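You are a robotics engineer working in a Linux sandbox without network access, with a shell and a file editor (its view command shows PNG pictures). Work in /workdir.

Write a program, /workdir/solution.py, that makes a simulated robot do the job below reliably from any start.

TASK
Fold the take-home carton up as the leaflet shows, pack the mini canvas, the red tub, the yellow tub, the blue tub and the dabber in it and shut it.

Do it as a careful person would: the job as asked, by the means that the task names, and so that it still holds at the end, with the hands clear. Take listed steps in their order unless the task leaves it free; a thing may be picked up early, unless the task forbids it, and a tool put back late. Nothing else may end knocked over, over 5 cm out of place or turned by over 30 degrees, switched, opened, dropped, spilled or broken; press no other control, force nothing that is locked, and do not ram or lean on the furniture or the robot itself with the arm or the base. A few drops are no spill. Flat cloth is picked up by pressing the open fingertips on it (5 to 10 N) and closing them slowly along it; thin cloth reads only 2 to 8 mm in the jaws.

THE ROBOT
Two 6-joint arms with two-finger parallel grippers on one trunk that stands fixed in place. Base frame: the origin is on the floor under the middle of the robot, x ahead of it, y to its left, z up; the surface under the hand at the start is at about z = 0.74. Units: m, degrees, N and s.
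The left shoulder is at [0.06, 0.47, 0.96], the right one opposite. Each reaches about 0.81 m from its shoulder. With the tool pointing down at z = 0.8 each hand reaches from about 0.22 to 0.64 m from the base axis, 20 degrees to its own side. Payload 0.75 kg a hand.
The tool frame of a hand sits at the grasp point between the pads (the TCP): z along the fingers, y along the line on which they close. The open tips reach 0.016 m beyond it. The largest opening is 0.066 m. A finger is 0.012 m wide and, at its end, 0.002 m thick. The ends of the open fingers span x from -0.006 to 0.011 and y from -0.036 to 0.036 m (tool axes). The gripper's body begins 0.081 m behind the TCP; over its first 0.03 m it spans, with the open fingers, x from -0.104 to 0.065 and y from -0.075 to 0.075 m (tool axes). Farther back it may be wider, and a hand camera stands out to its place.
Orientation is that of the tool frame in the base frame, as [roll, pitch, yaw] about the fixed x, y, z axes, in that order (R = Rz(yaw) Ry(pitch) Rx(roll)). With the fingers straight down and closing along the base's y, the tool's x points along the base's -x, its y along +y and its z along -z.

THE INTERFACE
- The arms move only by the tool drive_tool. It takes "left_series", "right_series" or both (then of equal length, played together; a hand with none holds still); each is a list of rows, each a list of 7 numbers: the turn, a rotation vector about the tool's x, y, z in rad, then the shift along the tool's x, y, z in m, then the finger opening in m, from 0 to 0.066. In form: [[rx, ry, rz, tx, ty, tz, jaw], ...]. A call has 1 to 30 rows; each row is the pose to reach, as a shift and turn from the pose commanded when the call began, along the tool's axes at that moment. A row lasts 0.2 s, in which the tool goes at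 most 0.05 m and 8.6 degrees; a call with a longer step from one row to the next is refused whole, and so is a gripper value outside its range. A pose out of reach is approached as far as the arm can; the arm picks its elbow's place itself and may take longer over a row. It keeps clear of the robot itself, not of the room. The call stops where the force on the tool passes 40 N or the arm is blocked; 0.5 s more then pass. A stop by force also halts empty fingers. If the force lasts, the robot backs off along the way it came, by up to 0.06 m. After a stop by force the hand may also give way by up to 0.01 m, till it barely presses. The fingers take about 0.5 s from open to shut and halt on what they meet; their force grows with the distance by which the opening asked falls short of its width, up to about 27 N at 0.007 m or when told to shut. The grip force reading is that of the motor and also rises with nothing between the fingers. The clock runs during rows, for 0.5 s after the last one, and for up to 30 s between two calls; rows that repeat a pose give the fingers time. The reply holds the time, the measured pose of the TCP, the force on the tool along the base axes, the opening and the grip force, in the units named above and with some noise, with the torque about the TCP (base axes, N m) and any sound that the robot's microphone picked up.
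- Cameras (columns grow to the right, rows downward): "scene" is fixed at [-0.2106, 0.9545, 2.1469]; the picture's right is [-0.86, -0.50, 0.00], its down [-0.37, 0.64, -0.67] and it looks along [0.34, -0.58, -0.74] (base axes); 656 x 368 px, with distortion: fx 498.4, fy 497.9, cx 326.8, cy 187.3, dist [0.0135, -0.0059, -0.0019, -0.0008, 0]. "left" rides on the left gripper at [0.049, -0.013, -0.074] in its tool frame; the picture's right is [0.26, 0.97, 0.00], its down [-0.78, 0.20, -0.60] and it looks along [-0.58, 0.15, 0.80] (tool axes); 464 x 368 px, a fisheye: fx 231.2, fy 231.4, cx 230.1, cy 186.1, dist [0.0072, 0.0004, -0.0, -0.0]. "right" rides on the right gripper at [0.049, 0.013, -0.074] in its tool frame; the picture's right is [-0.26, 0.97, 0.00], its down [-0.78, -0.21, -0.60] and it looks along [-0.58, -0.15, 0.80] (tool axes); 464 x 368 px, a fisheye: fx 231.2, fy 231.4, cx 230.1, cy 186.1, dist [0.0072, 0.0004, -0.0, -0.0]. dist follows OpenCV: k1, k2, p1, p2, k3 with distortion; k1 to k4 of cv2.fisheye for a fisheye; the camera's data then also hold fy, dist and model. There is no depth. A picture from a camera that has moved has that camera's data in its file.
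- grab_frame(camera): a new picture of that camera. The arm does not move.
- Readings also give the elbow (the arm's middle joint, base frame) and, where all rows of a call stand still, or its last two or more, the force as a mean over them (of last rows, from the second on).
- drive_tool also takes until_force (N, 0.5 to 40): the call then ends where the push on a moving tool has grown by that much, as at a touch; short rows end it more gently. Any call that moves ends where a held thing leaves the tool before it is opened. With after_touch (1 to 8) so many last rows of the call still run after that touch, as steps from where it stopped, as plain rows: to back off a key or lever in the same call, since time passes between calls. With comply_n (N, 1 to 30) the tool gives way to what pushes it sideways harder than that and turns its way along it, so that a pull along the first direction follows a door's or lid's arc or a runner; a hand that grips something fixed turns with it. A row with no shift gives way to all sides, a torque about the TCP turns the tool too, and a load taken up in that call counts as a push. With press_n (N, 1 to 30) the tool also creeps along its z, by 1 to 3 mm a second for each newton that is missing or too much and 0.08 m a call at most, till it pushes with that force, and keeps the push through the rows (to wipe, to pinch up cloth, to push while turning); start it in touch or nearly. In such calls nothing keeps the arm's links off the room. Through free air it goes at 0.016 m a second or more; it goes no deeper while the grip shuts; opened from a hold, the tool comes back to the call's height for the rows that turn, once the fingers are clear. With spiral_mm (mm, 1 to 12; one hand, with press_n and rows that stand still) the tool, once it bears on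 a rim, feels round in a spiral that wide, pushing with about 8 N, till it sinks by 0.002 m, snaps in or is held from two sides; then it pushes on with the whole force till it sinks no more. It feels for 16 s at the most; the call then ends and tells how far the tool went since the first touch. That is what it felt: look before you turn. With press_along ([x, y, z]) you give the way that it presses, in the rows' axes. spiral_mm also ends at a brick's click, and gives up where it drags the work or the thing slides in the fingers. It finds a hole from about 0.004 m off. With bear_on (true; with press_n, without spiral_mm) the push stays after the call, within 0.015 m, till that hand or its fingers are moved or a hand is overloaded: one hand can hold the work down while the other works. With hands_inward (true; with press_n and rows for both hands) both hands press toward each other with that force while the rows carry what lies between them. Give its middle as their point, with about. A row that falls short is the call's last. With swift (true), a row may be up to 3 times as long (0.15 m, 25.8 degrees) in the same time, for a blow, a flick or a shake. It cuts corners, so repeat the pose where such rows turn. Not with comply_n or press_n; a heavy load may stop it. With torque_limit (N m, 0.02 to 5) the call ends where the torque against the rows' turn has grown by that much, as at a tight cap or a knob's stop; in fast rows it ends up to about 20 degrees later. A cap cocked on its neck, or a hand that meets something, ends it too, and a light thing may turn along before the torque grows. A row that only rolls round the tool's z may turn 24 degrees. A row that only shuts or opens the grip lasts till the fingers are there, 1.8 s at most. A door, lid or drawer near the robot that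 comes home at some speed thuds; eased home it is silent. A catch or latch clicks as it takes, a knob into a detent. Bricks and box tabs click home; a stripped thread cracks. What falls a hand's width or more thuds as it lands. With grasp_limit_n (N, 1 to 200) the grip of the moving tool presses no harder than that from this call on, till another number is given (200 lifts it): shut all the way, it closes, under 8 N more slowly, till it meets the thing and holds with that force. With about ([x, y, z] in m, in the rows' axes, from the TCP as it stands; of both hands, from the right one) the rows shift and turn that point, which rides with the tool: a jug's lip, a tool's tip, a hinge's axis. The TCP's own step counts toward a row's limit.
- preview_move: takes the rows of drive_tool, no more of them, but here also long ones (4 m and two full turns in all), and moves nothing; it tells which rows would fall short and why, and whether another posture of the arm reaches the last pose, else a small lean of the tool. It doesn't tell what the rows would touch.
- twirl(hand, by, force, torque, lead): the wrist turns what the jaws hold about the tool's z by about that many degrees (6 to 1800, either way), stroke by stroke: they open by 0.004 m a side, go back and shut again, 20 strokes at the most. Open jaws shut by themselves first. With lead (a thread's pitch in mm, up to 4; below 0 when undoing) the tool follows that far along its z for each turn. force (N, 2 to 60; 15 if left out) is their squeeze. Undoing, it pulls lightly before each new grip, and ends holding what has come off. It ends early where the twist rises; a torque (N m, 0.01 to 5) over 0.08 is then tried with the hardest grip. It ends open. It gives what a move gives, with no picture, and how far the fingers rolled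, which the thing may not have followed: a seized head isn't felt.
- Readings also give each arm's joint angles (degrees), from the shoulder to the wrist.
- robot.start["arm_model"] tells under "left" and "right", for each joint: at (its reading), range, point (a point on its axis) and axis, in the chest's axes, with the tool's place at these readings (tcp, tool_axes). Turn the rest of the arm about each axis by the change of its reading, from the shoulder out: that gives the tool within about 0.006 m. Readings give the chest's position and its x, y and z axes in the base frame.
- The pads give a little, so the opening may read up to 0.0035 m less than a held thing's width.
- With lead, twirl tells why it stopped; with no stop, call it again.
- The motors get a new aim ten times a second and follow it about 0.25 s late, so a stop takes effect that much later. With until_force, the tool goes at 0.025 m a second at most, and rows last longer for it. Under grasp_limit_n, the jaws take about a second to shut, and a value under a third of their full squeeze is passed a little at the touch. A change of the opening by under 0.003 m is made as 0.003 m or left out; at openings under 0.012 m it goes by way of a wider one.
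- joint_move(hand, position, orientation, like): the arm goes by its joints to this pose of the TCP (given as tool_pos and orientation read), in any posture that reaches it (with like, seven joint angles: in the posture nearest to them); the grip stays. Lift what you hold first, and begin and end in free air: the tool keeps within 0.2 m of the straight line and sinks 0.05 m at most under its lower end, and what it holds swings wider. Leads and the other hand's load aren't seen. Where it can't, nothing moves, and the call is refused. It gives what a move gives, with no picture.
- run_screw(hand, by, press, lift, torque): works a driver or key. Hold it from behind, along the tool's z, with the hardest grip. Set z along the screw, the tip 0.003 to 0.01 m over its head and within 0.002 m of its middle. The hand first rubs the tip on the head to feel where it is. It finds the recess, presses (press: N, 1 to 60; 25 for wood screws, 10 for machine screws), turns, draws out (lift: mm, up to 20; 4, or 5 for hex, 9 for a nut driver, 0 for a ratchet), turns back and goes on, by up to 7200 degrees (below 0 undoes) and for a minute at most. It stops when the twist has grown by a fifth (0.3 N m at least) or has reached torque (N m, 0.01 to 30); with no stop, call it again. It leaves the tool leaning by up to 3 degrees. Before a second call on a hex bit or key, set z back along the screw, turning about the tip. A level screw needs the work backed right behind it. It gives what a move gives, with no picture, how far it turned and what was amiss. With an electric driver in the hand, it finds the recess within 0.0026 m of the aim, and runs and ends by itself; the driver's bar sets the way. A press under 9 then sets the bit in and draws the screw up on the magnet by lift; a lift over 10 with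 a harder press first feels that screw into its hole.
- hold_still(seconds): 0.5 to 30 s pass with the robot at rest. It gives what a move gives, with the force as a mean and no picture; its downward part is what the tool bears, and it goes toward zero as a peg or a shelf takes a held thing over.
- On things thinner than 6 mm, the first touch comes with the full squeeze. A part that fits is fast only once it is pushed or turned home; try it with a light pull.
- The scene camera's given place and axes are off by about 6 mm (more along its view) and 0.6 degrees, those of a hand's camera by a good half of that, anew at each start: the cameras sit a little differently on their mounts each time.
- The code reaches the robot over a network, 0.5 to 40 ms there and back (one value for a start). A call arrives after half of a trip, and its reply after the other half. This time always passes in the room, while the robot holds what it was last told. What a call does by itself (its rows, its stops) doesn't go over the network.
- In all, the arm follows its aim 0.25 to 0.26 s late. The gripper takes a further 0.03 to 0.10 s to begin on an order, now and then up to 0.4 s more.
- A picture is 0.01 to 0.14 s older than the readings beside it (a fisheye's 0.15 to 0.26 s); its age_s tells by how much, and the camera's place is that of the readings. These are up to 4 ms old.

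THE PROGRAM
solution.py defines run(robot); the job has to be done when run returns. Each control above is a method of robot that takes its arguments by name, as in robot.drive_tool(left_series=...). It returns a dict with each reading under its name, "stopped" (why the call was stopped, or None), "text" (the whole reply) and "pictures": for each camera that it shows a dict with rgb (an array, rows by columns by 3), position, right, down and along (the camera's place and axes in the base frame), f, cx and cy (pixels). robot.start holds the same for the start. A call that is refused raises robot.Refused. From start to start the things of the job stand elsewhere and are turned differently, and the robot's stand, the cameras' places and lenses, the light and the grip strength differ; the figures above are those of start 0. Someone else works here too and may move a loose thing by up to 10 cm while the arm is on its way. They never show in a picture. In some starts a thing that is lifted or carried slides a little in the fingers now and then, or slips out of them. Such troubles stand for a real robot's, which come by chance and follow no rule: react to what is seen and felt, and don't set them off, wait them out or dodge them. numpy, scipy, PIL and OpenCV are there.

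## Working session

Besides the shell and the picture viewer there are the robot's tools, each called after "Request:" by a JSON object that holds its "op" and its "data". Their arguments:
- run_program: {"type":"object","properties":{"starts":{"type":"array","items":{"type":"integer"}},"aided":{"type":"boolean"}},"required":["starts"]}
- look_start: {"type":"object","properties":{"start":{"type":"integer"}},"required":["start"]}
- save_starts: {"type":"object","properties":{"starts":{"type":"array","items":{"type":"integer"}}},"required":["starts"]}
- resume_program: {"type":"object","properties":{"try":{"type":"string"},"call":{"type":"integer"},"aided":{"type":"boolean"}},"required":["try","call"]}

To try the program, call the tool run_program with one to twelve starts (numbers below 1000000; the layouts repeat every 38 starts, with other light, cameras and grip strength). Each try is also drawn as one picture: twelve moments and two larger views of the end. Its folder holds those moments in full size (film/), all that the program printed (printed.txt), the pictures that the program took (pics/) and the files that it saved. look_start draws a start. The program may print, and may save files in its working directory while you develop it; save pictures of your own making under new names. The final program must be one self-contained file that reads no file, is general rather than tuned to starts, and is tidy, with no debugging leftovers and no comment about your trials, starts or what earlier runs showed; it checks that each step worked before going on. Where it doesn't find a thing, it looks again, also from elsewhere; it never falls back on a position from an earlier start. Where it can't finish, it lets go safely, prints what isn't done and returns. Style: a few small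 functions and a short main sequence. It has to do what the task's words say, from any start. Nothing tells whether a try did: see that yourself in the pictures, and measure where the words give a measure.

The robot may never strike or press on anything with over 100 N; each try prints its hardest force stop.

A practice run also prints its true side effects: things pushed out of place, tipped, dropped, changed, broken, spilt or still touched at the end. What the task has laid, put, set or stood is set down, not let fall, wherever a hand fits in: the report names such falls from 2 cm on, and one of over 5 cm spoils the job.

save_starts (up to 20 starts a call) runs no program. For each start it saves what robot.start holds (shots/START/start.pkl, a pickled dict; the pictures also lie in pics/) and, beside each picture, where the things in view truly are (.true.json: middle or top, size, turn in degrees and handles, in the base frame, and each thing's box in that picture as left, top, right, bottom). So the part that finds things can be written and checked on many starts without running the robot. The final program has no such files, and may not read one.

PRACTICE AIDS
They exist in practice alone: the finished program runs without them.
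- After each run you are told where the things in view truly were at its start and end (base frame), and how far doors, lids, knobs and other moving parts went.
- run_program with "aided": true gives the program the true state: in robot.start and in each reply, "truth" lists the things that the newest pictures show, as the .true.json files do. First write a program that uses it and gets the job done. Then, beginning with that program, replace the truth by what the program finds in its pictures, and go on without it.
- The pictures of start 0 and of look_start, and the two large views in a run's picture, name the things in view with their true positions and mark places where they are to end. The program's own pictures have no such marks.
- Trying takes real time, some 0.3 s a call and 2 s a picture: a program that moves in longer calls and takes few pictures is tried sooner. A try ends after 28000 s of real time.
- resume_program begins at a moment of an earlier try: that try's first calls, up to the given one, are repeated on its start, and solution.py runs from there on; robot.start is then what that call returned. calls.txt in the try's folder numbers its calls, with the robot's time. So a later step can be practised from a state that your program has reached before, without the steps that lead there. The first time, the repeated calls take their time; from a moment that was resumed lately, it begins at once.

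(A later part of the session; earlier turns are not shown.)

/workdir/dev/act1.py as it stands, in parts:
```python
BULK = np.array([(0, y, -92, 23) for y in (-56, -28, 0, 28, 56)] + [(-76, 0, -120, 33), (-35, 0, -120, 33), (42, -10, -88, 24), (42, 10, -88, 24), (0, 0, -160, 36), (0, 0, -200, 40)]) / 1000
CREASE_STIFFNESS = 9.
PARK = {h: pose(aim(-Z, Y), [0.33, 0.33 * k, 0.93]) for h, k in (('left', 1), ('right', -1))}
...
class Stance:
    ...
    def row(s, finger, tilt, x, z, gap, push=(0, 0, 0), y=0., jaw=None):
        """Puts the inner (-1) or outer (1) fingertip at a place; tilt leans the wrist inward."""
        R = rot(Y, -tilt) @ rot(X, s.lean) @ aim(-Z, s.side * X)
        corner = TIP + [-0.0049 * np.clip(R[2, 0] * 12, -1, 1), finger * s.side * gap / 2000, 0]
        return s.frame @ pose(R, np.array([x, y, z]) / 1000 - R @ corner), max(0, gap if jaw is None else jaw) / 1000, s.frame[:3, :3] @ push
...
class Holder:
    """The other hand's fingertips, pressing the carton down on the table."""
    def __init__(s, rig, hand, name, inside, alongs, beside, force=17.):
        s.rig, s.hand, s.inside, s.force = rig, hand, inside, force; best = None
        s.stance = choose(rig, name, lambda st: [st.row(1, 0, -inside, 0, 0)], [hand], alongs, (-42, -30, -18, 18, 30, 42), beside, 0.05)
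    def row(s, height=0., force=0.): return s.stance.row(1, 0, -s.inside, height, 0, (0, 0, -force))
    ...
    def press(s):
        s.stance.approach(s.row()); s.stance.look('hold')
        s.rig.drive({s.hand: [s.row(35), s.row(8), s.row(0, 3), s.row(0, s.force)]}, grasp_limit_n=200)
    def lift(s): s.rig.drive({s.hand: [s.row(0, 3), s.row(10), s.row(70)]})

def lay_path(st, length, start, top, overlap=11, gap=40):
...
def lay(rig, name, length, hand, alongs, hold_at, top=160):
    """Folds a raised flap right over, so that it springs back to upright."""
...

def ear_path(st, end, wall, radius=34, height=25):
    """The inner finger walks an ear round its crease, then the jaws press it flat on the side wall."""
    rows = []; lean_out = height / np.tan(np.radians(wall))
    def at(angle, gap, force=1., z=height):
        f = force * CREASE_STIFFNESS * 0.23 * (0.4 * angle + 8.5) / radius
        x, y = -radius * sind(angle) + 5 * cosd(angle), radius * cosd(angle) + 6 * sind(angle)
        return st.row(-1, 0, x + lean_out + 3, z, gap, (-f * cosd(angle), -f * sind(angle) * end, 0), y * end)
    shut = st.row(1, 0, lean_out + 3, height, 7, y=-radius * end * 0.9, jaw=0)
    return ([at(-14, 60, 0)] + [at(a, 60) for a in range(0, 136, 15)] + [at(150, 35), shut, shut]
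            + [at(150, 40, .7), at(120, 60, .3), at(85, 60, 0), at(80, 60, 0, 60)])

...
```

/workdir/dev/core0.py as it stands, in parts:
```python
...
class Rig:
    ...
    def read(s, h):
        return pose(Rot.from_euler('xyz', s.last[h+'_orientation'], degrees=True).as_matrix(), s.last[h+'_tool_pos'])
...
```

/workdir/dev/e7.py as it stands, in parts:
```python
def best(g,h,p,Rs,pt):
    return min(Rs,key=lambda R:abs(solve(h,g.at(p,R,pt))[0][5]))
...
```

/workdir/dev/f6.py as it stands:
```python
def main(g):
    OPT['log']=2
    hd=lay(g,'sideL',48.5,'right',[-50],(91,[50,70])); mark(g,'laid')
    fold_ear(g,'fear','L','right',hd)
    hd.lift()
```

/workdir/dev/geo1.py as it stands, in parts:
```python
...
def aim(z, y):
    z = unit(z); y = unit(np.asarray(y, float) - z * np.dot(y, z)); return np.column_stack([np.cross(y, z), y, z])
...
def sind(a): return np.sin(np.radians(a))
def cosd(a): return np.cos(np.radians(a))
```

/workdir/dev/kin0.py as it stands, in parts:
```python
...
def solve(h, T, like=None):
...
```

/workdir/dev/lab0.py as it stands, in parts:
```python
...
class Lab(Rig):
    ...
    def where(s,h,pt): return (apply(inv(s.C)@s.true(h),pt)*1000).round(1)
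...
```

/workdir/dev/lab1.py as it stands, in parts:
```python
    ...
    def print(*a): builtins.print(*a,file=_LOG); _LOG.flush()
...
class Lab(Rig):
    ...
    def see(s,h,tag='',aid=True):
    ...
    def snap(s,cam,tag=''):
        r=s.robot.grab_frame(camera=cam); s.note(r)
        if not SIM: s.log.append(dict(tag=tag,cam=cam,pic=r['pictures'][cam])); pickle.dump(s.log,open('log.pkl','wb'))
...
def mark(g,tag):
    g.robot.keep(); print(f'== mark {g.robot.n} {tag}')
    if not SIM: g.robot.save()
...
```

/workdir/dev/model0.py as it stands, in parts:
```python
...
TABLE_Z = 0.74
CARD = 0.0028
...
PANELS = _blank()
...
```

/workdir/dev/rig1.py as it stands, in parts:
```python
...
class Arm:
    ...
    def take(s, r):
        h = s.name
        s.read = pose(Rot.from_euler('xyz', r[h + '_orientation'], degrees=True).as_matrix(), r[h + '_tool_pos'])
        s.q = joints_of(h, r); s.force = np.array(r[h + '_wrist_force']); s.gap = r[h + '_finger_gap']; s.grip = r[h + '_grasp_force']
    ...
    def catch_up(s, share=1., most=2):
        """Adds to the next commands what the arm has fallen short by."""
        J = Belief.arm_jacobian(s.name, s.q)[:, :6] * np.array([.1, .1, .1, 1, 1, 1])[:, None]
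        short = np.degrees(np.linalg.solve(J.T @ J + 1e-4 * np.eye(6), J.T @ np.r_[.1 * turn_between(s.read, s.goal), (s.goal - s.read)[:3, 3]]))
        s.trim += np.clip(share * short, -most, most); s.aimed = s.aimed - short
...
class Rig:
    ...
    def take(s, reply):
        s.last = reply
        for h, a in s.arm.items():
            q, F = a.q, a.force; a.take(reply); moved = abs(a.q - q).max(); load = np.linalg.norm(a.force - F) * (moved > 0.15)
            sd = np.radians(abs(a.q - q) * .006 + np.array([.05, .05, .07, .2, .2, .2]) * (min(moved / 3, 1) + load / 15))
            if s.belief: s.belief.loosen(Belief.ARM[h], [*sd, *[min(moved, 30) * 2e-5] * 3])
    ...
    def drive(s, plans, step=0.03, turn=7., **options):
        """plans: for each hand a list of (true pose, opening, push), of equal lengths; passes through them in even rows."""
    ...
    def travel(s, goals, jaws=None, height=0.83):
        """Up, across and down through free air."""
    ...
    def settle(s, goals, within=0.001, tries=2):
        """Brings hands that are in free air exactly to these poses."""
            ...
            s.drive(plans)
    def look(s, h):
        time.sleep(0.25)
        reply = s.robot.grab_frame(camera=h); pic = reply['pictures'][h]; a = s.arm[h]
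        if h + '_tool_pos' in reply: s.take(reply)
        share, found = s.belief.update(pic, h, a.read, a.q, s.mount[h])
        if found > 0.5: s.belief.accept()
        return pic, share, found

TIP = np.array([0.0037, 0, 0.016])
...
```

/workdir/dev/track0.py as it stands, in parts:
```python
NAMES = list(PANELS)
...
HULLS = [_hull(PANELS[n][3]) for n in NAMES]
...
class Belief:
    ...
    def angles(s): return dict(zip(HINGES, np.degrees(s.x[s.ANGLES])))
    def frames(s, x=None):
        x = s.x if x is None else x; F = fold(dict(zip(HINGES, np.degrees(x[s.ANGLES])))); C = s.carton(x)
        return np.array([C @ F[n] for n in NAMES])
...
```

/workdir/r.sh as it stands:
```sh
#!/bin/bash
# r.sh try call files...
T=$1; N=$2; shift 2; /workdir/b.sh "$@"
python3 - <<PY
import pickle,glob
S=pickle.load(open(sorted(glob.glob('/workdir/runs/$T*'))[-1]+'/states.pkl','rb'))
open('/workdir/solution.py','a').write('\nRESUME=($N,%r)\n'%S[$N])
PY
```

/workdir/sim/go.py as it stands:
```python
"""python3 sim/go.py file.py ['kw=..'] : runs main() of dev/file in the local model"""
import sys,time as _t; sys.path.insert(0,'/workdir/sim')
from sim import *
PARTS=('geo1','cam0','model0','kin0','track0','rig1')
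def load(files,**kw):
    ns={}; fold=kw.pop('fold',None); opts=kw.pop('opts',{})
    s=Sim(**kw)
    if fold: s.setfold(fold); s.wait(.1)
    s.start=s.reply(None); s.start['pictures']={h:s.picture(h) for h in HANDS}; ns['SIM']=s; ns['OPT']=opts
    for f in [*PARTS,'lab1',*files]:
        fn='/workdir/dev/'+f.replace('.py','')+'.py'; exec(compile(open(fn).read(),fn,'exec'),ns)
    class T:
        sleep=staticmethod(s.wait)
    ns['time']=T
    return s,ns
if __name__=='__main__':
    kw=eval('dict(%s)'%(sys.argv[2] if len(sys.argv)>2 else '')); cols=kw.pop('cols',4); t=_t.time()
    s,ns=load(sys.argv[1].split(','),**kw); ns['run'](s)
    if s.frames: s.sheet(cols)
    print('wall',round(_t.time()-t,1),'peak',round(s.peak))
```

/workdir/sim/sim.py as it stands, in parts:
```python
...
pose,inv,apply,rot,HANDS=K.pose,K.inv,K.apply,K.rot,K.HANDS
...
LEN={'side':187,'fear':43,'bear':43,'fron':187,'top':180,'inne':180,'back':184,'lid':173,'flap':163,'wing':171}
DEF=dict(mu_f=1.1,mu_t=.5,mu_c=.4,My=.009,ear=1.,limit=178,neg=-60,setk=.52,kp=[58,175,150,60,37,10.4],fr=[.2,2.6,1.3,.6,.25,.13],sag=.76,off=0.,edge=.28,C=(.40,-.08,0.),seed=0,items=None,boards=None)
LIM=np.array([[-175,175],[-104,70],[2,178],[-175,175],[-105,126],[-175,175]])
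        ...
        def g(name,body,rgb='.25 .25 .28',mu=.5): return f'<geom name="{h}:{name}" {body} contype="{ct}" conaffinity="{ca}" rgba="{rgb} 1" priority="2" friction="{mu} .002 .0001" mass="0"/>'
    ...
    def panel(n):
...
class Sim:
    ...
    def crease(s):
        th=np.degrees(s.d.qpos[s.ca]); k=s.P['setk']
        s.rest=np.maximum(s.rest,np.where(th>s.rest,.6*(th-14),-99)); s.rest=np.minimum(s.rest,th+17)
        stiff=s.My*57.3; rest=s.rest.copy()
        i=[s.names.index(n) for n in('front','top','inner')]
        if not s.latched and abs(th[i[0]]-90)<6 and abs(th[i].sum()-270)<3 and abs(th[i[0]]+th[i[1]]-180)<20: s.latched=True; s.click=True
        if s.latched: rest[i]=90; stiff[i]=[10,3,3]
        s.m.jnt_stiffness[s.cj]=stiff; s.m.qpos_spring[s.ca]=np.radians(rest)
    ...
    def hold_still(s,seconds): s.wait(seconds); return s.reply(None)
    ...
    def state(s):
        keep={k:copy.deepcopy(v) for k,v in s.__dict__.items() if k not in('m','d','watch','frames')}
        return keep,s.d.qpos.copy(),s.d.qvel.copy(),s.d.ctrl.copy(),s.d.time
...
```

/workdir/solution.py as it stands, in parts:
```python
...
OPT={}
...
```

View /workdir/runs/021_start15/film.png

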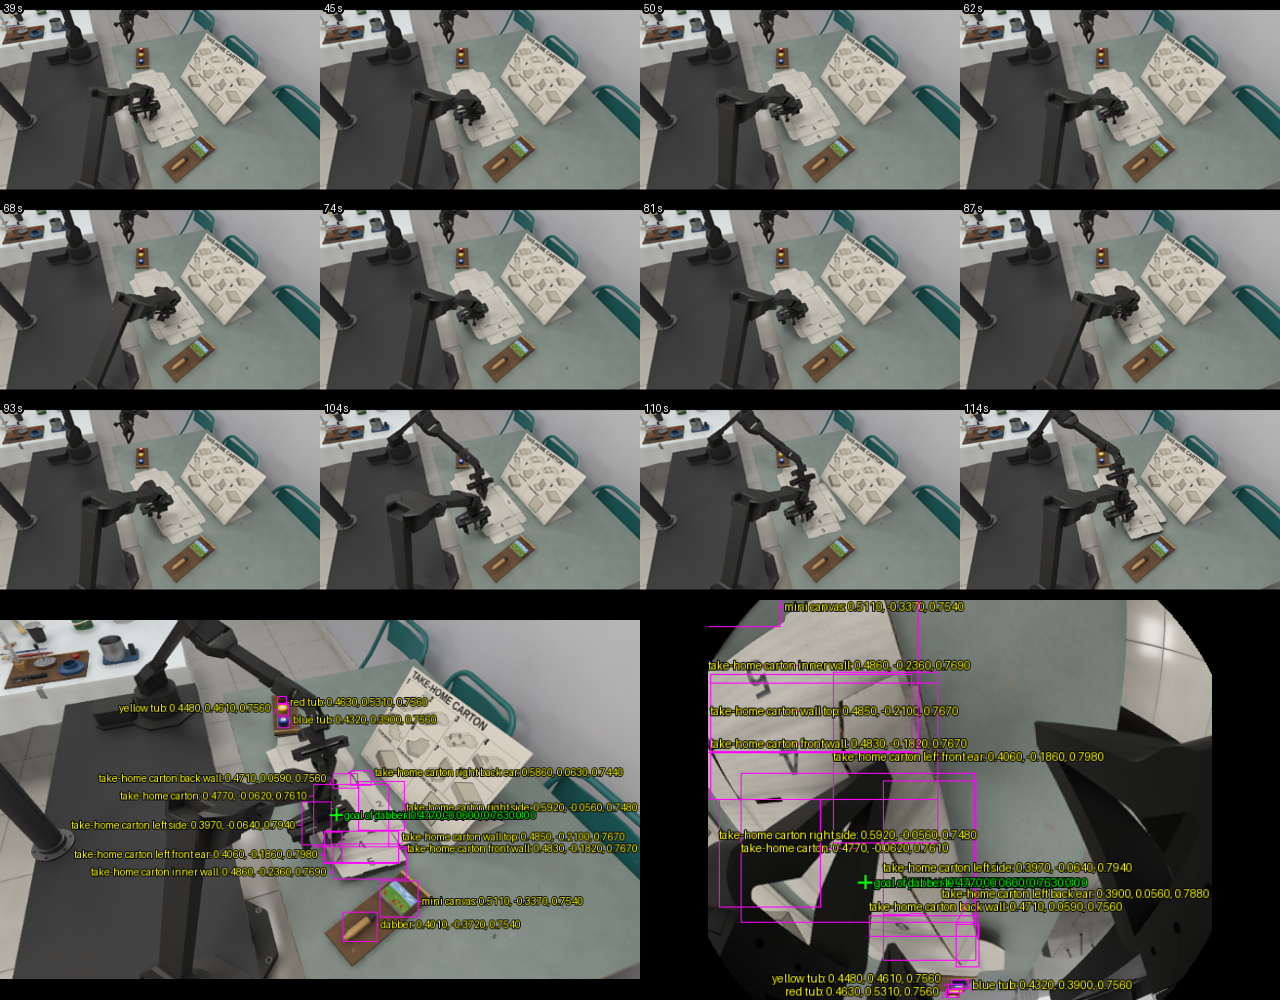

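```bash
cd /workdir && python3 - <<'E'
s=open('dev/act1.py').read()
s=s.replace("CREASE_STIFFNESS = 9.","CREASE_STIFFNESS = 5.").replace("beside, force=17.)","beside, force=8.)")
s=s.replace("""s.row(0, s.force)]}, grasp_limit_n=200)
""","""s.row(0, s.force)]}, grasp_limit_n=200)
        s.rig.state('holding', s.hand); s.force += np.clip(24 - s.rig.arm[s.hand].force[2], -6, 8)
""")
s=s.replace("f = force * CREASE_STIFFNESS * 0.23 *","f = force * CREASE_STIFFNESS * 0.6 *")
s=s.replace("radius=34, height=25","radius=40, height=14")
open('dev/act1.py','w').write(s)
open('dev/f6.py','w').write('''def main(g):
    OPT['log']=2
    hd=lay(g,'sideL',48.5,'right',[-50],(91,[50,70]),top=170); mark(g,'laid')
    g.take(g.robot.hold_still(seconds=4)); g.snap('right'); g.state('later','right')
''')
s=open('sim/sim.py').read()
s=s.replace("My=.009,ear=1.","My=.005,ear=3.")
open('sim/sim.py','w').write(s)
E
python3 sim/go.py act1,f6 "C=(.47,-.067,6),off=1,edge=.26,fold=dict(sideL=58),cols=4" | cut -c1-250; ./r.sh 020_start15 94 act1.py f6.py
```

```text
 stance sideL right along -50 lean -18 side -1 score 11.6
 stance sideL left along 70 lean 30 side 1 score 12.9
 see left hold 0.92 err [ 0.1 -0.6 -0.2] [ 0.9  0.1 -1.1] off by [-0.6 -0.6 -0.2]
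#4 holding t=5.5 | l [-3 68 5] e[-2 2 -0] F[-6 9 17] gap 0.0/17 | sideL=58 | [0.47, -0.067, 0.742] 6 0
       l:p>base[1,-2,-7] l:m>base[1,-2,-5] 
 see right lay 0.95 err [-0.3 -1.3  1.2] [ 2.3  1.5 -2. ] off by [ 0.  -0.1 -0.1]
#9 lay t=8.5 | r [-84 -47 38] e[0 -2 -1] F[-6 -3 6] gap 40.3/1 | l [-2 68 5] e[-2 2 -0] F[-7 11 26] gap 0.0/17 | sideL=75 | [0.47, -0.067, 0.742] 6 0
       l:p>base[2,-3,-13] l:m>base[2,-3,-9] r:m>sideL[2,1,-2] 
#11 lay t=9.6 | r [-65 -47 40] e[-1 -2 0] F[-10 -4  8] gap 40.7/3 | l [-2 67 5] e[-2 2 -0] F[-5 12 26] gap 0.0/17 | sideL=101 | [0.47, -0.067, 0.742] 6 0
       l:p>base[1,-3,-12] l:m>base[1,-3,-9] r:m>sideL[5,2,-3] 
#13 lay t=10.7 | r [-48 -47 32] e[-0 -2 1] F[-10 -5 12] gap 40.6/2 | l [-3 67 5] e[-1 1 -0] F[-5 10 25] gap 0.0/17 | sideL=127 | [0.471, -0.067, 0.741] 6 0
       l:p>base[1,-3,-14] l:m>base[1,-3,-10] r:m>sideL[4,2,-10] 
#15 lay t=11.8 | r [-40 -45 26] e[2 -1 9] F[-12 -8 21] gap 41.0/4 | l [-6 69 5] e[-2 2 -0] F[-4 9 24] gap 0.0/17 | sideL=145 fearL=-4 bearL=-4 | [0.475, -0.067, 0.742] 7 0
       l:p>base[3,-6,-18] l:m>base[3,-5,-11] r:m>sideL[9,5,-18] base>fearL[2,3,48] base>bearL[3,-3,54] front>fearL[2,1,8] back>bearL[3,-2,8] 
#17 lay t=12.5 | r [-38 -46 27] e[9 -1 16] F[-11 -10 28] gap 40.6/2 | l [-11 69  5] e[-1 3 -0] F[-5 10 26] gap 0.0/17 | sideL=146 fearL=-6 bearL=-7 | [0.481, -0.065, 0.741] 8 0
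       l:p>base[3,-8,-23] l:m>base[4,-4,-6] r:m>sideL[7,6,-26] base>fearL[-13,4,72] base>bearL[-15,-5,80] front>fearL[-2,0,6] back>bearL[-2,0,7] 
 see right top 0.96 err [-0.6 -0.9  0.7] [-0.1  1.4 -2. ] off by [0.5 0.1 0.1]
 see right laid 0.97 err [-0.7 -1.4  0.7] [ 2.   1.6 -2.6] off by [-0.2 -0.  -0.5]
#20 laid t=14.3 | r [-77 -45 77] e[-0 -0 -0] F[6 4 -7] gap 40.0/0 | sideL=80 | [0.487, -0.064, 0.741] 9 0
       l:p>base[2,-4,-15] l:m>base[2,-4,-8] 
== mark 20 laid
#22 later t=18.3 | r [-77 -45 77] e[-0 -0 0] F[6 4 -6] gap 40.0/0 | sideL=80 | [0.487, -0.064, 0.742] 9 0
       l:p>base[2,-3,-14] l:m>base[2,-3,-8] 
== mark 22 end
wall 9.1 peak 30
```

Request:
{"op": "resume_program", "data": {"try": "020_start15", "call": 94, "aided": true}}

```text
start 15: the program ran to its end; ended at 112 s after 22 calls; force stops 0; side effects: th box is still touched; picture: runs/022_start15/film.png
truly, at the start (base frame, m): take-home carton middle [0.418, -0.075, 0.741], turned 2.0 degrees; mini canvas middle [0.511, -0.337, 0.754], turned -70.0 degrees; take-home carton inside top [0.418, -0.073, 0.743], turned 2.0 degrees; red tub middle [0.462, 0.522, 0.756], turned 165.0 degrees; yellow tub middle [0.444, 0.453, 0.756], turned -155.0 degrees; blue tub middle [0.426, 0.383, 0.756], turned -115.0 degrees; dabber middle [0.401, -0.372, 0.754], turned 20.0 degrees; take-home carton left side middle [0.303, -0.08, 0.741], turned to 0.0 degrees (shut 90.0, open 0.0); take-home carton left front ear middle [0.308, -0.202, 0.741], turned to -0.0 degrees (shut 90.0, open 0.0); take-home carton left back ear middle [0.298, 0.04, 0.741], turned to 0.0 degrees (shut 90.0, open 0.0); take-home carton front wall middle [0.423, -0.196, 0.741], turned to -0.0 degrees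 (shut 90.0, open 0.0); take-home carton back wall middle [0.413, 0.046, 0.741], turned to -0.0 degrees (shut 90.0, open 0.0); take-home carton wall top middle [0.424, -0.223, 0.741], turned to -0.0 degrees (shut 90.0, open 0.0); take-home carton inner wall middle [0.425, -0.25, 0.741], turned to 0.0 degrees (shut 90.0, open 0.0); take-home carton right side middle [0.534, -0.07, 0.741], turned to 0.0 degrees (shut 90.0, open 0.0); take-home carton lid flap middle [0.404, 0.272, 0.741], turned to 0.0 degrees (shut 90.0, open 0.0)
truly, at the end (base frame, m): take-home carton middle [0.472, -0.069, 0.741], turned 7.0 degrees; mini canvas middle [0.511, -0.337, 0.754], turned -70.0 degrees; take-home carton inside top [0.472, -0.067, 0.743], turned 7.0 degrees; blue tub middle [0.426, 0.383, 0.756], turned -115.0 degrees; dabber middle [0.401, -0.372, 0.754], turned 20.0 degrees; take-home carton back wall middle [0.458, 0.051, 0.742], turned to 0.0 degrees (shut 90.0, open 0.0); take-home carton left side middle [0.378, -0.08, 0.766], turned to 83.3 degrees (shut 90.0, open 0.0); take-home carton left front ear middle [0.374, -0.198, 0.763], turned to -37.7 degrees (shut 90.0, open 0.0); take-home carton left back ear middle [0.349, 0.032, 0.763], turned to -37.7 degrees (shut 90.0, open 0.0); take-home carton right back ear middle [0.573, 0.064, 0.742], turned to 0.9 degrees (shut 90.0, open 0.0); take-home carton front wall middle [0.486, -0.189, 0.742], turned to 0.1 degrees (shut 90.0, open 0.0); take-home carton right side middle [0.587, -0.056, 0.742], turned to 0.0 degrees (shut 90.0, open 0.0); take-home carton wall top middle [0.489, -0.216, 0.742], turned to -0.1 degrees (shut 90.0, open 0.0); take-home carton lid middle [0.445, 0.166, 0.742], turned to -0.0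 degrees (shut 90.0, open 0.0); take-home carton inner wall middle [0.492, -0.243, 0.742], turned to -0.0 degrees (shut 90.0, open 0.0); take-home carton left lid wing middle [0.339, 0.157, 0.742], turned to 0.8 degrees (shut 90.0, open 0.0)
truly, parts that move: take-home carton left side turns from 90 (shut) to 0 (open) degrees: 0 at the start, 0 to 161.4 on the way, 83.3 at the end; take-home carton left front ear turns from 90 (shut) to 0 (open) degrees: -0 at the start, -78.9 to -0 on the way, -37.7 at the end; take-home carton left back ear turns from 90 (shut) to 0 (open) degrees: 0 at the start, -78.9 to 0.1 on the way, -37.7 at the end; take-home carton front wall turns from 90 (shut) to 0 (open) degrees: -0 at the start, -0 to 0.3 on the way, 0.1 at the end; take-home carton back wall turns from 90 (shut) to 0 (open) degrees: -0 at the start, -0 to -0 on the way, 0 at the end; take-home carton wall top turns from 90 (shut) to 0 (open) degrees: -0 at the start, -0.1 to -0 on the way, -0.1 at the end; take-home carton inner wall turns from 90 (shut) to 0 (open) degrees: 0 at the start, 0 to 0 on the way, -0 at the end; take-home carton right side turns from 90 (shut) to 0 (open) degrees: 0 at the start, 0 to 0 on the way, 0 at the end
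```

```bash
cd /workdir; cut -c1-260 runs/022_start15/log.txt
```

```text
 stance sideL right along -50 lean -18 side 1 score 12.2
 stance sideL left along 70 lean 30 side 1 score 12.7
 see left hold 0.87 err [-1.2  0.5 -0.1] [2.3 0.6 3.5]
#98 holding t=96.8 | l [-0 67 7] e[0 -0 1] F[-5 8 21] gap 0.0/20 | sideL=58 | [0.471, -0.068, 0.741] 7.0 0
 see right lay 0.91 err [ 1.7 -0.4  0.4] [ 0.9 -0.4  2.3]
#103 lay t=100.0 | r [-85 -48 35] e[-0 -4 -4] F[-9 -4 1] gap 41.6/1 | l [-0 67 7] e[0 -1 1] F[-6 12 25] gap 0.0/20 | sideL=75 | [0.471, -0.069, 0.741] 7.0 0
#105 lay t=101.6 | r [-62 -47 37] e[1 -3 -3] F[-13 -5  2] gap 39.7/2 | l [-0 67 7] e[1 -1 1] F[-1 9 25] gap 0.0/20 | sideL=108 | [0.471, -0.069, 0.741] 7.0 0
#107 lay t=102.7 | r [-48 -47 29] e[-1 -3 -2] F[-11 -5  5] gap 39.7/2 | l [-0 67 7] e[1 -1 1] F[-3 9 24] gap 0.0/19 | sideL=134 | [0.471, -0.069, 0.741] 7.0 0
#109 lay t=104.4 | r [-41 -47 22] e[-3 -3 5] F[-17 -10 22] gap 42.4/6 | l [-1 67 6] e[1 -1 1] F[-4 11 26] gap 0.0/19 | sideL=149 fearL=-32 bearL=-32 | [0.472, -0.069, 0.741] 7.0 0
#111 lay t=105.1 | r [-37 -47 15] e[-1 -3 4] F[-19 -15 28] gap 42.9/8 | l [-0 67 6] e[1 -1 1] F[-6 10 25] gap 0.0/19 | sideL=161 fearL=-77 bearL=-77 | [0.472, -0.069, 0.741] 7.0 0
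 see right top 0.84 err [ 1.8 -0.5  0.5] [ 2.5 -1.   3.1]
 see right laid 0.85 err [ 1.7 -0.2  0.7] [ 1.4 -1.3  3.3]
#114 laid t=106.7 | r [-74 -50 74] e[-2 -4 -4] F[8 5 -5] gap 40.2/0 | sideL=84 fearL=-38 bearL=-38 | [0.472, -0.069, 0.741] 7.0 0
== mark 114 laid
#116 later t=111.6 | r [-75 -50 75] e[-3 -5 -4] F[7 4 -4] gap 40.2/0 | sideL=83 fearL=-38 bearL=-38 | [0.472, -0.069, 0.741] 7.0 0
== mark 116 end
```

```bash
cd /workdir && python3 - <<'E'
s=open('sim/sim.py').read()
s=s.replace("mu_t=.5,","mu_t=.7,").replace("My=.005,ear=3.","My=.0035,ear=4.3")
s=s.replace("s.rest=np.minimum(s.rest,th+17)","s.rest=np.minimum(s.rest,np.where(th>0,th+12+.2*th,np.where(th<-14,.6*(th+14),th+14)))")
open('sim/sim.py','w').write(s)
E
cat > dev/act2.py <<'E'
BULK = np.array([(0, y, -92, 23) for y in (-56, -28, 0, 28, 56)] + [(-76, 0, -120, 33), (-35, 0, -120, 33), (42, -10, -88, 24), (42, 10, -88, 24), (0, 0, -160, 36), (0, 0, -200, 40)]) / 1000
CREASE_STIFFNESS = 3.5
PARK = {h: pose(aim(-Z, Y), [0.33, 0.33 * k, 0.93]) for h, k in (('left', 1), ('right', -1))}
STILL = np.zeros(3)

def other(h): return HANDS[h == 'left']
def raised(T, mm): return pose(T[:3, :3], T[:3, 3] + Z * mm / 1000)
def rest_after(angle): return 0.6 * (angle - 14)
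def moment(angle, rest=0.): return CREASE_STIFFNESS * max(0, angle - max(rest, rest_after(angle)))

def comfort(h, T):
    """How many degrees the arm has left to its nearest limit at this pose."""
    q = solve(h, T)[0]
    return min(70 - q[1], (q[2] - 25) / 2, q[4] - 12, 126 - q[4], (175 - abs(q[3])) / 2, (175 - abs(q[5])) / 2)

def room(T, panels, beside=()):
    """The least distance in mm from the gripper's body to the table, the robot's stand, the carton and the other gripper."""
    c = apply(T, BULK[:, :3]); gaps = [c[:, 2] - TABLE_Z, np.maximum(c[:, 0] - 0.19, c[:, 2] - 0.85)]
    for F, (m, k) in zip(panels, HULLS):
        p = apply(inv(F), c); gaps.append(np.hypot(np.clip((p[:, :2] @ m.T - k).max(1), 0, None), p[:, 2]))
    gaps += [(np.linalg.norm(c[:, None] - apply(B, BULK[:, :3]), axis=2) - BULK[:, 3]).min(1) for B in beside]
    return 1000 * (np.min(gaps, 0) - BULK[:, 3]).min()

class Stance:
    """A hand astride a crease. Places are in mm: x outward from the crease, y along it, z up from the parent panel."""
    def __init__(s, rig, hand, name, along, lean, tilt, side):
        s.rig, s.hand, s.name, s.along, s.lean, s.tilt, s.side = rig, hand, name, along, lean, tilt, side
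    def locate(s, panels=None):
        parent, point, axis, _ = PANELS[s.name]; out = np.cross(Z, axis)
        F = (s.rig.belief.frames() if panels is None else panels)[NAMES.index(parent)]
        s.frame = F @ pose(np.column_stack([out, np.cross(Z, out), Z]), point + abs(axis) * s.along / 1000 + Z * CARD / 2)
        return s
    def axes(s, tilt=0.): return rot(Y, -s.tilt - tilt) @ rot(X, s.lean) @ aim(-Z, s.side * X)
    def row(s, finger, x, z, gap, tilt=0., push=STILL, y=0., jaw=None):
        """Puts the inner (-1) or outer (1) fingertip at a place; tilt leans the wrist inward."""
        R = s.axes(tilt); corner = TIP + [-0.0049 * np.clip(R[2, 0] * 12, -1, 1), finger * s.side * gap / 2000, 0]
        return s.frame @ pose(R, np.array([x, y, z]) / 1000 - R @ corner), max(0, gap if jaw is None else jaw) / 1000, s.frame[:3, :3] @ push
    def bulge(s, finger, toward, depth, tilt=0.):
        """How far the finger's last stretch stands out from its tip in a direction."""
        R = s.axes(tilt); foot = 3.7 - 4.9 * np.clip(R[2, 0] * 12, -1, 1)
        hull = [(x - foot, finger * s.side * y, -d) for d in (0, depth) for x in (-1.2 - .346 * d, 8.6 + .209 * d) for y in (.092 * d, 2.2 + .406 * d)]
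        return (hull @ R.T @ toward).max()
    def look(s, tag=''):
        s.rig.see(s.hand, tag); s.locate(); return s.rig.belief.angles()[s.name]
    def approach(s, row, height=40):
        s.rig.travel({s.hand: raised(row[0], height)}, {s.hand: row[1]})
    def enter(s, row):
        s.rig.drive({s.hand: [row]}); s.rig.settle({s.hand: row[0]}, 0.002, 1)

def choose(rig, name, path, hands, alongs, tilts=(0,), leans=(-30, -18, -8, 8, 18, 30), beside=(), cost=0.12):
    """The stance in which this path leaves the arm the most play; earlier tilts are preferred."""
    panels = rig.belief.frames(); best = -np.inf, None
    for hand, along, tilt, lean, side in itertools.product(hands, alongs, tilts, leans, (1, -1)):
        stance = Stance(rig, hand, name, along, lean, tilt, side).locate(panels); rows = path(stance)
        poses = [rows[k][0] for k in np.unique(np.linspace(0, len(rows) - 1, 6).round().astype(int))]
        price = cost * abs(lean) + 2 * tilts.index(tilt) + abs(solve(hand, poses[0])[0] - rig.arm[hand].q).max() / 100
        score = min(15, *(comfort(hand, T) for T in poses)) - price
        if score > best[0]: score = min(score, *(room(T, panels, beside) / 2 - price for T in poses))
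        if score > best[0]: best = score, stance
    st = best[1]; print(f' stance {name} {st.hand} along {st.along} lean {st.lean} tilt {st.tilt} side {st.side} score {best[0]:.1f}') #dev
    return best[1]

def rim(length, angle):
    """The outer corner of a flap's free edge."""
    return np.array([length * cosd(angle) + 1.4 * sind(angle), length * sind(angle) - 1.4 - 1.4 * cosd(angle)])

def pry_path(st, length, start, top, inside, press=12.):
    """One fingertip bears on the parent panel; the other takes the flap's edge round as the hand rolls."""
    level = -2.7 if start < 6 else -1.; edge = rim(length, start) + [inside, 0]
    overlap = edge[1] * cosd(level) - edge[0] * sind(level)
    def at(angle, push, spare, lift=0.):
        edge = rim(length, angle) + [inside, 0]; gap = np.sqrt(edge @ edge - overlap ** 2)
        tilt = np.degrees(np.arctan2(edge[1], edge[0]) - np.arctan2(overlap, gap)); gap -= 0.092 * overlap
        return st.row(-1, -inside, lift, min(66, gap + max(spare, 0)), tilt, -push * Z, jaw=min(66, gap + spare))
    rest = max(start, rest_after(top) - 4)
    return ([at(start, 0, 7, 5), at(start, 0, 7, 2), at(start, press * .6, 7), at(start, press * .8, -9), at(start, press * .8, -9)]
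            + [at(start + (top - start) * t, press, -9) for t in np.linspace(0, 1, int((top - start) / 6) + 2)[1:] ** 1.25]
            + [at(top, press, -9), at((top + rest) / 2, press * .6, -2), at(rest, 3, 2), at(rest, 0, 6, 5), at(rest, 0, 12, 7)])

def pry(rig, name, length, hands, alongs, inside=7, goal=15, beside=()):
    """Lifts a flap off the table with one hand until it stays up at this angle."""
    angle = rig.belief.angles()[name]
    st = choose(rig, name, lambda s: pry_path(s, length, 0, 48, inside), hands, alongs, leans=(-28, -14, 0, 14, 28), beside=beside)
    st.approach(pry_path(st, length, angle, 48, inside)[0]); angle = st.look('high')
    for _ in range(4):
        if angle > goal: return True
        rig.drive({st.hand: pry_path(st, length, angle, 48, inside)[:1]}); angle = st.look('low')
        rows = pry_path(st, length, angle, angle + 48, inside)
        rig.settle({st.hand: rows[0][0]}, 0.0015, 1)
        if not rig.drive({st.hand: rows[1:]}, grasp_limit_n=10): rig.drive({st.hand: rows[-1:]})
        angle = st.look('pried')
        rig.state('pried', st.hand) #dev
    return angle > goal

class Holder:
    """One hand's fingertips, pressing the carton down on the table."""
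    def __init__(s, rig, hand, name, inside, alongs, beside=(), leans=(-42, -30, 30, 42)):
        s.rig, s.hand, s.inside, s.force = rig, hand, inside, 8.
        s.stance = choose(rig, name, lambda st: [st.row(1, -inside, 0, 0)], [hand], alongs, (0, 15, -15), leans, beside, 0.05)
        s.stance.approach(s.row(), 70); s.stance.look('hold')
        rig.drive({hand: [s.row(35), s.row(8), s.row(0, 3), s.row(0, s.force)]}, grasp_limit_n=200)
        s.force += np.clip(23 - rig.arm[hand].force[2], -6, 8)
    def row(s, height=0., force=0., push=STILL): return s.stance.row(1, -s.inside, height, 0)[:2] + (-force * Z - 0.7 * push * [1, 1, 0],)
    def poses(s): return [s.row()[0]]
    def lift(s): s.rig.drive({s.hand: [s.row(0, 3), s.row(10), s.row(70)]})
    def work(s, rows, every=99, tag='', **options):
        """Drives the other hand under load, a few rows at a time, and braces the carton against it."""
        hand = other(s.hand); arm = s.rig.arm[hand]
        every = min(every, OPT.get('every', 99)) #dev
        for k in range(0, len(rows), every):
            if k: arm.catch_up(0.7, 3)
            ok = s.rig.drive({hand: rows[k:k + every], s.hand: [s.row(0, s.force, r[2]) for r in rows[k:k + every]]}, **options)
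            if OPT.get('log'): s.rig.snap(hand); s.rig.state(tag, hand, s.hand) #dev
            if not ok: break
        arm.trim[:] = 0
        return ok

def lay_path(st, length, start, top, overlap=11, gap=45):
    """The outer finger takes a raised flap by its edge, over the top and down."""
    def at(angle, load=1., back=0.):
        tilt = -st.tilt * np.clip((angle - 60) / 40, 0, 1)
        if angle < 90:
            x, edge = rim(length, angle); z = max(edge - overlap, -1.3); x += st.bulge(1, -X, edge - z, tilt) + (edge - z) * sind(st.tilt + tilt) * (st.tilt + tilt < 0) * 0
            x += (edge - z) * np.tan(np.radians(min(0, st.tilt + tilt - 5)))
        else: x, z = rim(length - overlap, angle)
        across = load * moment(angle, start) / np.interp(angle, [70, 100], [length, length - overlap])
        down = load * np.interp(angle, [25, 60, 90, 130, 160], [4, 2, 0.5, 1, 0])
        return st.row(1, x + back, z, gap, tilt, np.array([-across * sind(angle) - down * cosd(angle), 0, across * cosd(angle) - down * sind(angle)]))
    return [at(start, 0, 8), at(start)] + [at(a) for a in np.linspace(start, top, int((top - start) / 10) + 2)]

def lay(rig, name, length, holder, alongs, top):
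    """Folds a raised flap right over, so that it springs back to about upright."""
    angle = rig.belief.angles()[name]; path = lambda s: lay_path(s, length, angle, top)
    st = choose(rig, name, path, [other(holder.hand)], alongs, (-20, -10, 0), beside=holder.poses())
    st.approach(path(st)[0]); angle = st.look('lay'); st.enter(path(st)[0])
    holder.work(path(st)[1:], 5, 'lay')
    holder.work([st.row(1, -15, length * .7, 45, -st.tilt), st.row(1, 0, length + 20, 45, -st.tilt)])
    angle = st.look('laid')
    rig.state('laid', st.hand) #dev
    return angle

def ear_path(st, end, wall, start, height=24):
    """The inner finger walks an ear round its crease, then the jaws press it flat on the side wall."""
    up, out, on = np.array([cosd(wall), 0, sind(wall)]), np.array([sind(wall), 0, -cosd(wall)]), end * Y
    def at(angle, load=1., gap=None, lift=0.):
        radius = np.interp(angle, [0, 70, 130], [47, 39, 37]); face = cosd(angle) * out + sind(angle) * on
        p = (height + lift) * up + radius * (cosd(angle) * on - sind(angle) * out) + face * (1.4 + st.bulge(-1, -face, 44 - height))
        force = -load * moment(angle, start) / radius * (face if angle < 95 else on * 1.3)
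        return st.row(-1, p[0], p[2] - 1.4, gap or min(66, 4 - p @ out + np.interp(angle, [70, 110], [20, 0])), push=force, y=p[1])
    p = height * up - 5 * out; shut = st.row(-1, p[0], p[2] - 1.4, 7, y=-31 * end, jaw=0)
    around = [at(a) for a in np.linspace(start, 135, int((135 - start) / 13) + 2)]
    return [at(start - 14, 0, 66)] + around, [shut, shut], [at(135, .7), at(110, .3, 60), at(80, 0, 66), at(75, 0, 66, 40)]

def fold_ear(rig, name, holder):
    side = 'side' + name[-1]; along = 93.3 * (1 if name[0] == 'b' else -1); end = np.sign(along) * (1 if name[-1] == 'R' else -1)
    path = lambda s: ear_path(s, end, rig.belief.angles()[side], rig.belief.angles()[name])
    st = choose(rig, side, lambda s: sum(path(s)[:2], []), [other(holder.hand)], [along], (-15, -8, 0), beside=holder.poses())
    st.approach(path(st)[0][0]); st.look('ear'); around, pinch, back = path(st); st.enter(around[0])
    holder.work(around[1:], 6, name) and holder.work(pinch, tag='pinch', grasp_limit_n=14)
    holder.work(back, tag='back'); st.look('eared')
    rig.state('eared', st.hand) #dev
    return rig.belief.angles()[name]
E
cat > dev/f7.py <<'E'
def main(g):
    OPT['log']=1; A=lambda n:g.belief.angles()[n]
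    if A('sideL')<14:
        for n in ('sideL','sideR'): pry(g,n,48.5,HANDS,[-60,-30,30,60])
        mark(g,'pried')
    if A('bearR')<60:
        hd=Holder(g,'right','sideL',91,[-60])
        for n in ('sideR','sideL'):
            if A(n)<60: lay(g,n,48.5,hd,[50,70],140)
        for n in ('bearL','bearR'): fold_ear(g,n,hd)
        hd.lift(); mark(g,'back ears')
    hd=Holder(g,'left','sideL',91,[55])
    for n in ('fearL','fearR'): fold_ear(g,n,hd)
    hd.lift()
E
sed -i 's/def look(s, h):/def look(s, h):/' dev/rig1.py
python3 sim/go.py act2,f7 "C=(.39,-.07,0),off=1,edge=.24,cols=8" | cut -c1-230 | grep -v '^ see'
```

```text
 stance sideL right along 60 lean 0 tilt 0 side 1 score -0.5
   !! None ['right hand out of reach: row 13 joint 1 at its end [ 51.  70.  40.  31.  97. -40.]']
#7 pried t=9.2 | r [-120  58  17] e[-0 -1 1] F[2 5 -6] gap 66.0/0 | sideL=15 | [0.393, -0.07, 0.741] 0 0
        {('right:housing', 'left:fingerm'): np.float64(23.6)}
 stance sideR right along -60 lean 0 tilt 0 side -1 score 9.9
#14 pried t=18.3 | r [121 -56 18] e[-1 3 1] F[-3 -2 1] gap 66.0/0 | sideL=15 sideR=15 | [0.39, -0.069, 0.741] -1 0
        {('right:housing', 'left:fingerm'): np.float64(10.8)}
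== mark 14 pried
 stance sideL right along -60 lean -30 tilt 0 side 1 score 12.9
 stance sideR left along 70 lean -30 tilt 0 side -1 score -4.8
#23 lay t=26.8 | l [110 64 26] e[5 0 1] F[10 -5 -5] gap 45.6/2 | r [-3 -57  5] e[-2 -1 -0] F[-6 -5 24] gap 0.0/17 | sideL=15 sideR=35 | [0.39, -0.069, 0.741] 0 0
       l:m>sideR[-5,0,-1] r:p>base[2,2,-14] r:m>base[2,2,-12] 
#25 lay t=28.3 | l [71 63 46] e[1 -1 4] F[9 -4 -2] gap 45.5/2 | r [-3 -57  5] e[-1 -1 -0] F[-6 -4 23] gap 0.0/17 | sideL=15 sideR=90 | [0.39, -0.069, 0.742] 0 0
       l:m>sideR[-4,-1,-4] r:p>base[3,2,-14] r:m>base[3,2,-12] 
#27 lay t=29.8 | l [40 63 30] e[-2 -2 1] F[8 -5 2] gap 45.3/1 | r [-3 -57  5] e[-1 -1 -0] F[-6 -4 23] gap 0.0/17 | sideL=15 sideR=142 fearR=-2 bearR=-2 | [0.39, -0.069, 0.741] 0 0
       l:m>sideR[-3,-1,-8] r:p>base[2,2,-14] r:m>base[2,2,-11] base>fearR[0,0,7] base>bearR[0,0,7] front>fearR[0,0,3] back>bearR[0,0,3] 
#29 t=30.9 | l [71 65 74] e[1 0 0] F[1 -2 -5] gap 45.0/0 | r [-2 -57  5] e[-1 -1 -0] F[-3 -4 23] gap 0.0/17 | sideL=15 sideR=77 | [0.39, -0.069, 0.741] 0 0
       r:p>base[1,2,-15] r:m>base[1,2,-12] 
#30 laid t=31.2 | l [70 66 73] e[0 0 0] F[1 -2 -5] gap 45.0/0 | sideL=15 sideR=77 | [0.39, -0.069, 0.741] 0 0
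       r:p>base[2,2,-15] r:m>base[2,2,-13] 
 stance sideL left along 70 lean 8 tilt 0 side 1 score -6.2
#36 lay t=36.0 | l [-113  61  21] e[-8 -3 -3] F[-6 -1 -5] gap 45.8/3 | r [-1 -57  5] e[-0 -1 -0] F[-1 -4 23] gap 0.0/17 | sideL=27 sideR=77 | [0.39, -0.069, 0.741] -1 0
       l:p>sideL[6,0,-2] r:p>base[0,2,-15] r:m>base[0,2,-13] 
#38 lay t=37.5 | l [-62 61 46] e[8 -2 6] F[-7 3 8] gap 45.5/2 | r [-1 -57  5] e[-0 -1 -0] F[-1 -4 23] gap 0.0/17 | sideL=102 sideR=77 | [0.39, -0.069, 0.742] -1 0
       l:p>sideL[3,2,-3] r:p>base[-1,1,-13] r:m>base[-1,1,-11] 
#40 lay t=39.0 | l [-36 62 31] e[6 -3 3] F[-6 2 12] gap 45.3/1 | r [-1 -57  5] e[-0 -1 -0] F[-1 -4 23] gap 0.0/17 | sideL=142 bearL=-2 sideR=77 | [0.39, -0.069, 0.742] -1 0
       l:p>sideL[2,3,-7] r:p>base[0,1,-14] r:m>base[0,1,-12] base>fearL[0,0,7] base>bearL[0,0,8] front>fearL[0,0,3] back>bearL[0,0,3] 
#42 t=40.3 | l [-72 63 72] e[-2 -1 0] F[3 -7 -6] gap 45.0/0 | r [-1 -57  5] e[-0 -1 -0] F[-2 -3 22] gap 0.0/17 | sideL=77 sideR=77 | [0.39, -0.069, 0.742] -1 0
       r:p>base[2,2,-16] r:m>base[2,2,-14] 
#43 laid t=40.5 | l [-72 64 72] e[-2 -1 0] F[3 -7 -6] gap 45.0/0 | sideL=77 sideR=77 | [0.39, -0.069, 0.741] -1 0
       r:p>base[2,2,-16] r:m>base[2,2,-14] 
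 stance sideL left along 93.3 lean -8 tilt 0 side 1 score -8.7
#49 bearL t=45.6 | l [-98 134 23] e[-2 4 -9] F[-2 6 6] gap 52.2/0 | r [-0 -56  5] e[0 -0 -0] F[-1 -5 22] gap 0.0/17 | sideL=87 bearL=53 sideR=77 | [0.39, -0.069, 0.741] -1 0
       l:m>bearL[1,-2,0] r:p>base[1,3,-15] r:m>base[1,3,-14] {('left:fingerp', 'platform'): np.float64(22.9)}
#51 bearL t=47.3 | l [-91 73 29] e[-5 -0 -3] F[-1 13 6] gap 31.6/0 | r [-0 -56  5] e[0 -0 -0] F[-2 -8 21] gap 0.0/17 | sideL=78 bearL=141 sideR=77 | [0.39, -0.069, 0.741] -1 0
       l:m>bearL[-1,-9,-2] r:p>base[1,3,-13] r:m>base[1,3,-12] 
#53 pinch t=48.2 | l [-94 71 30] e[2 4 3] F[-2 6 7] gap 3.5/14 | r [-0 -56  5] e[0 -0 -0] F[-2 -3 22] gap 0.0/14 | sideL=85 bearL=178 sideR=77 | [0.39, -0.069, 0.742] -1 0
       l:p>sideL[15,-2,-2] l:m>bearL[-14,-1,-3] r:p>base[-1,1,-12] r:m>base[2,1,-11] 
#55 back t=49.7 | l [-107 119  72] e[-1 -0 0] F[3 -5 -6] gap 66.0/0 | r [-0 -56  5] e[0 0 -0] F[-2 -3 22] gap 0.0/14 | sideL=77 bearL=98 sideR=77 | [0.39, -0.069, 0.741] -1 0
       r:p>base[0,1,-13] r:m>base[1,1,-12] 
#56 eared t=49.9 | l [-106 120  72] e[-1 -0 -0] F[3 -5 -6] gap 66.0/0 | sideL=77 bearL=98 sideR=77 | [0.39, -0.069, 0.742] -1 0
       r:p>base[-1,-2,-3] r:m>base[1,-1,-2] 
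 stance sideR left along 93.3 lean -30 tilt 0 side -1 score -0.7
#62 bearR t=55.4 | l [95 114 35] e[-2 -2 1] F[-1 4 -1] gap 53.9/0 | r [-1 -56  5] e[1 0 -0] F[-2 -4 21] gap 0.0/14 | sideL=77 bearL=98 sideR=83 bearR=62 | [0.39, -0.069, 0.742] 0 0
       l:p>bearR[0,-3,0] r:p>base[1,1,-12] r:m>base[1,1,-11] 
#64 bearR t=57.1 | l [89 70 35] e[4 3 1] F[-4 13 5] gap 34.8/0 | r [0 -56  5] e[1 0 -0] F[-1 -7 21] gap 0.0/14 | sideL=77 bearL=98 sideR=80 bearR=137 | [0.39, -0.069, 0.742] -1 0
       l:p>bearR[0,-9,0] r:p>base[1,4,-14] r:m>base[1,3,-13] 
#66 pinch t=58.0 | l [94 61 32] e[-0 3 4] F[-7 8 8] gap 3.8/14 | r [-1 -56  5] e[1 0 -0] F[-2 -2 21] gap 0.0/14 | sideL=77 bearL=98 sideR=84 bearR=178 | [0.391, -0.069, 0.742] -1 0
       l:p>bearR[15,-2,-5] l:m>sideR[-13,-1,1] r:p>base[1,2,-14] r:m>base[1,2,-14] 
#68 back t=59.5 | l [106 111 75] e[2 1 1] F[1 -2 -5] gap 66.0/0 | r [-1 -56  5] e[1 0 -0] F[-2 -2 21] gap 0.0/14 | sideL=77 bearL=98 sideR=76 bearR=98 | [0.391, -0.069, 0.742] -1 0
       r:p>base[1,2,-14] r:m>base[1,2,-14] 
#69 eared t=59.7 | l [106 111 74] e[2 1 1] F[1 -2 -5] gap 66.0/0 | sideL=77 bearL=98 sideR=77 bearR=98 | [0.391, -0.069, 0.742] -1 0
       r:p>base[1,2,-14] r:m>base[1,2,-14] 
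== mark 70 back ears
 stance sideL left along 55 lean 30 tilt 0 side 1 score 10.6
 stance sideL right along -93.3 lean -8 tilt 0 side 1 score -8.6
#79 fearL t=69.3 | r [-106 -131  19] e[-8 -4 -12] F[-4 -6 8] gap 49.0/0 | l [-6 51 5] e[-5 -0 -0] F[-6 12 24] gap 0.0/17 | sideL=90 fearL=44 bearL=98 sideR=77 bearR=98 | [0.391, -0.069, 0.742] -1 0
       l:p>base[1,-4,-12] l:m>base[1,-4,-9] r:m>fearL[1,3,-1] {('right:fingerp', 'platform'): np.float64(46.0)}
#81 fearL t=71.0 | r [-89 -72 28] e[-5 -3 -4] F[-3 -13  8] gap 35.9/0 | l [-5 50 5] e[-5 -0 -0] F[-6 14 23] gap 0.0/17 | sideL=84 fearL=139 bearL=98 sideR=77 bearR=98 | [0.391, -0.069, 0.742] -1 0
       l:p>base[2,-6,-13] l:m>base[2,-5,-9] r:m>fearL[0,9,-1] 
#83 pinch t=71.9 | r [-93 -65 27] e[2 -7 0] F[-3 -9 10] gap 3.6/14 | l [-5 50 5] e[-5 -1 -0] F[-6 9 24] gap 0.0/14 | sideL=86 fearL=178 bearL=98 sideR=77 bearR=98 | [0.391, -0.069, 0.741] -1 0
       l:p>base[0,-3,-13] l:m>base[3,-3,-10] r:p>sideL[15,3,-2] r:m>fearL[-13,2,-4] 
#85 back t=73.4 | r [-107 -117  71] e[-0 -0 -0] F[4 6 -9] gap 66.0/0 | l [-5 50 5] e[-4 -1 -0] F[-6 8 23] gap 0.0/14 | sideL=77 fearL=98 bearL=98 sideR=77 bearR=98 | [0.391, -0.069, 0.742] -1 0
       l:p>base[1,-2,-11] l:m>base[2,-2,-9] 
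#86 eared t=73.6 | r [-107 -117  71] e[-0 -0 -0] F[4 6 -9] gap 66.0/0 | sideL=77 fearL=98 bearL=98 sideR=77 bearR=98 | [0.391, -0.069, 0.741] -1 0
       l:p>base[2,-4,-14] l:m>base[3,-4,-11] 
 stance sideR right along -93.3 lean 18 tilt -8 side -1 score 10.2
#92 fearR t=79.1 | r [94 -119  29] e[-2 3 0] F[6 0 -7] gap 51.3/0 | l [-5 49 5] e[-4 -1 -0] F[-5 7 21] gap 0.0/14 | sideL=77 fearL=98 bearL=98 sideR=88 fearR=56 bearR=98 | [0.391, -0.069, 0.742] -1 0
       l:p>base[2,-3,-13] l:m>base[2,-3,-10] r:p>fearR[-1,3,0] 
#94 fearR t=80.8 | r [90 -75 32] e[6 -7 1] F[-4 -13  5] gap 35.6/0 | l [-5 49 5] e[-4 -2 -0] F[-4 11 21] gap 0.0/14 | sideL=77 fearL=98 bearL=98 sideR=83 fearR=136 bearR=98 | [0.391, -0.069, 0.742] -1 0
       l:p>base[1,-4,-12] l:m>base[1,-4,-10] r:p>fearR[0,10,-1] 
#96 pinch t=81.7 | r [98 -66 29] e[2 -8 2] F[-5 -6 8] gap 3.6/14 | l [-4 49 5] e[-4 -2 -0] F[-4 6 22] gap 0.0/14 | sideL=77 fearL=98 bearL=98 sideR=76 fearR=178 bearR=98 | [0.391, -0.069, 0.742] -1 0
       l:p>base[1,-1,-11] l:m>base[1,-1,-9] r:p>fearR[13,1,-6] r:m>sideR[-14,2,3] 
#98 back t=83.2 | r [106 -112  68] e[0 -0 0] F[1 1 -6] gap 66.0/0 | l [-4 49 5] e[-4 -2 -0] F[-4 6 22] gap 0.0/14 | sideL=77 fearL=98 bearL=98 sideR=77 fearR=98 bearR=98 | [0.391, -0.069, 0.742] -1 0
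       l:p>base[2,-3,-14] l:m>base[2,-3,-12] 
#99 eared t=83.4 | r [107 -113  69] e[0 -0 0] F[1 1 -6] gap 66.0/0 | sideL=77 fearL=98 bearL=98 sideR=77 fearR=98 bearR=98 | [0.391, -0.069, 0.742] -1 0
       l:p>base[2,-2,-13] l:m>base[2,-2,-11] 
== mark 100 end
wall 47.3 peak 39
```

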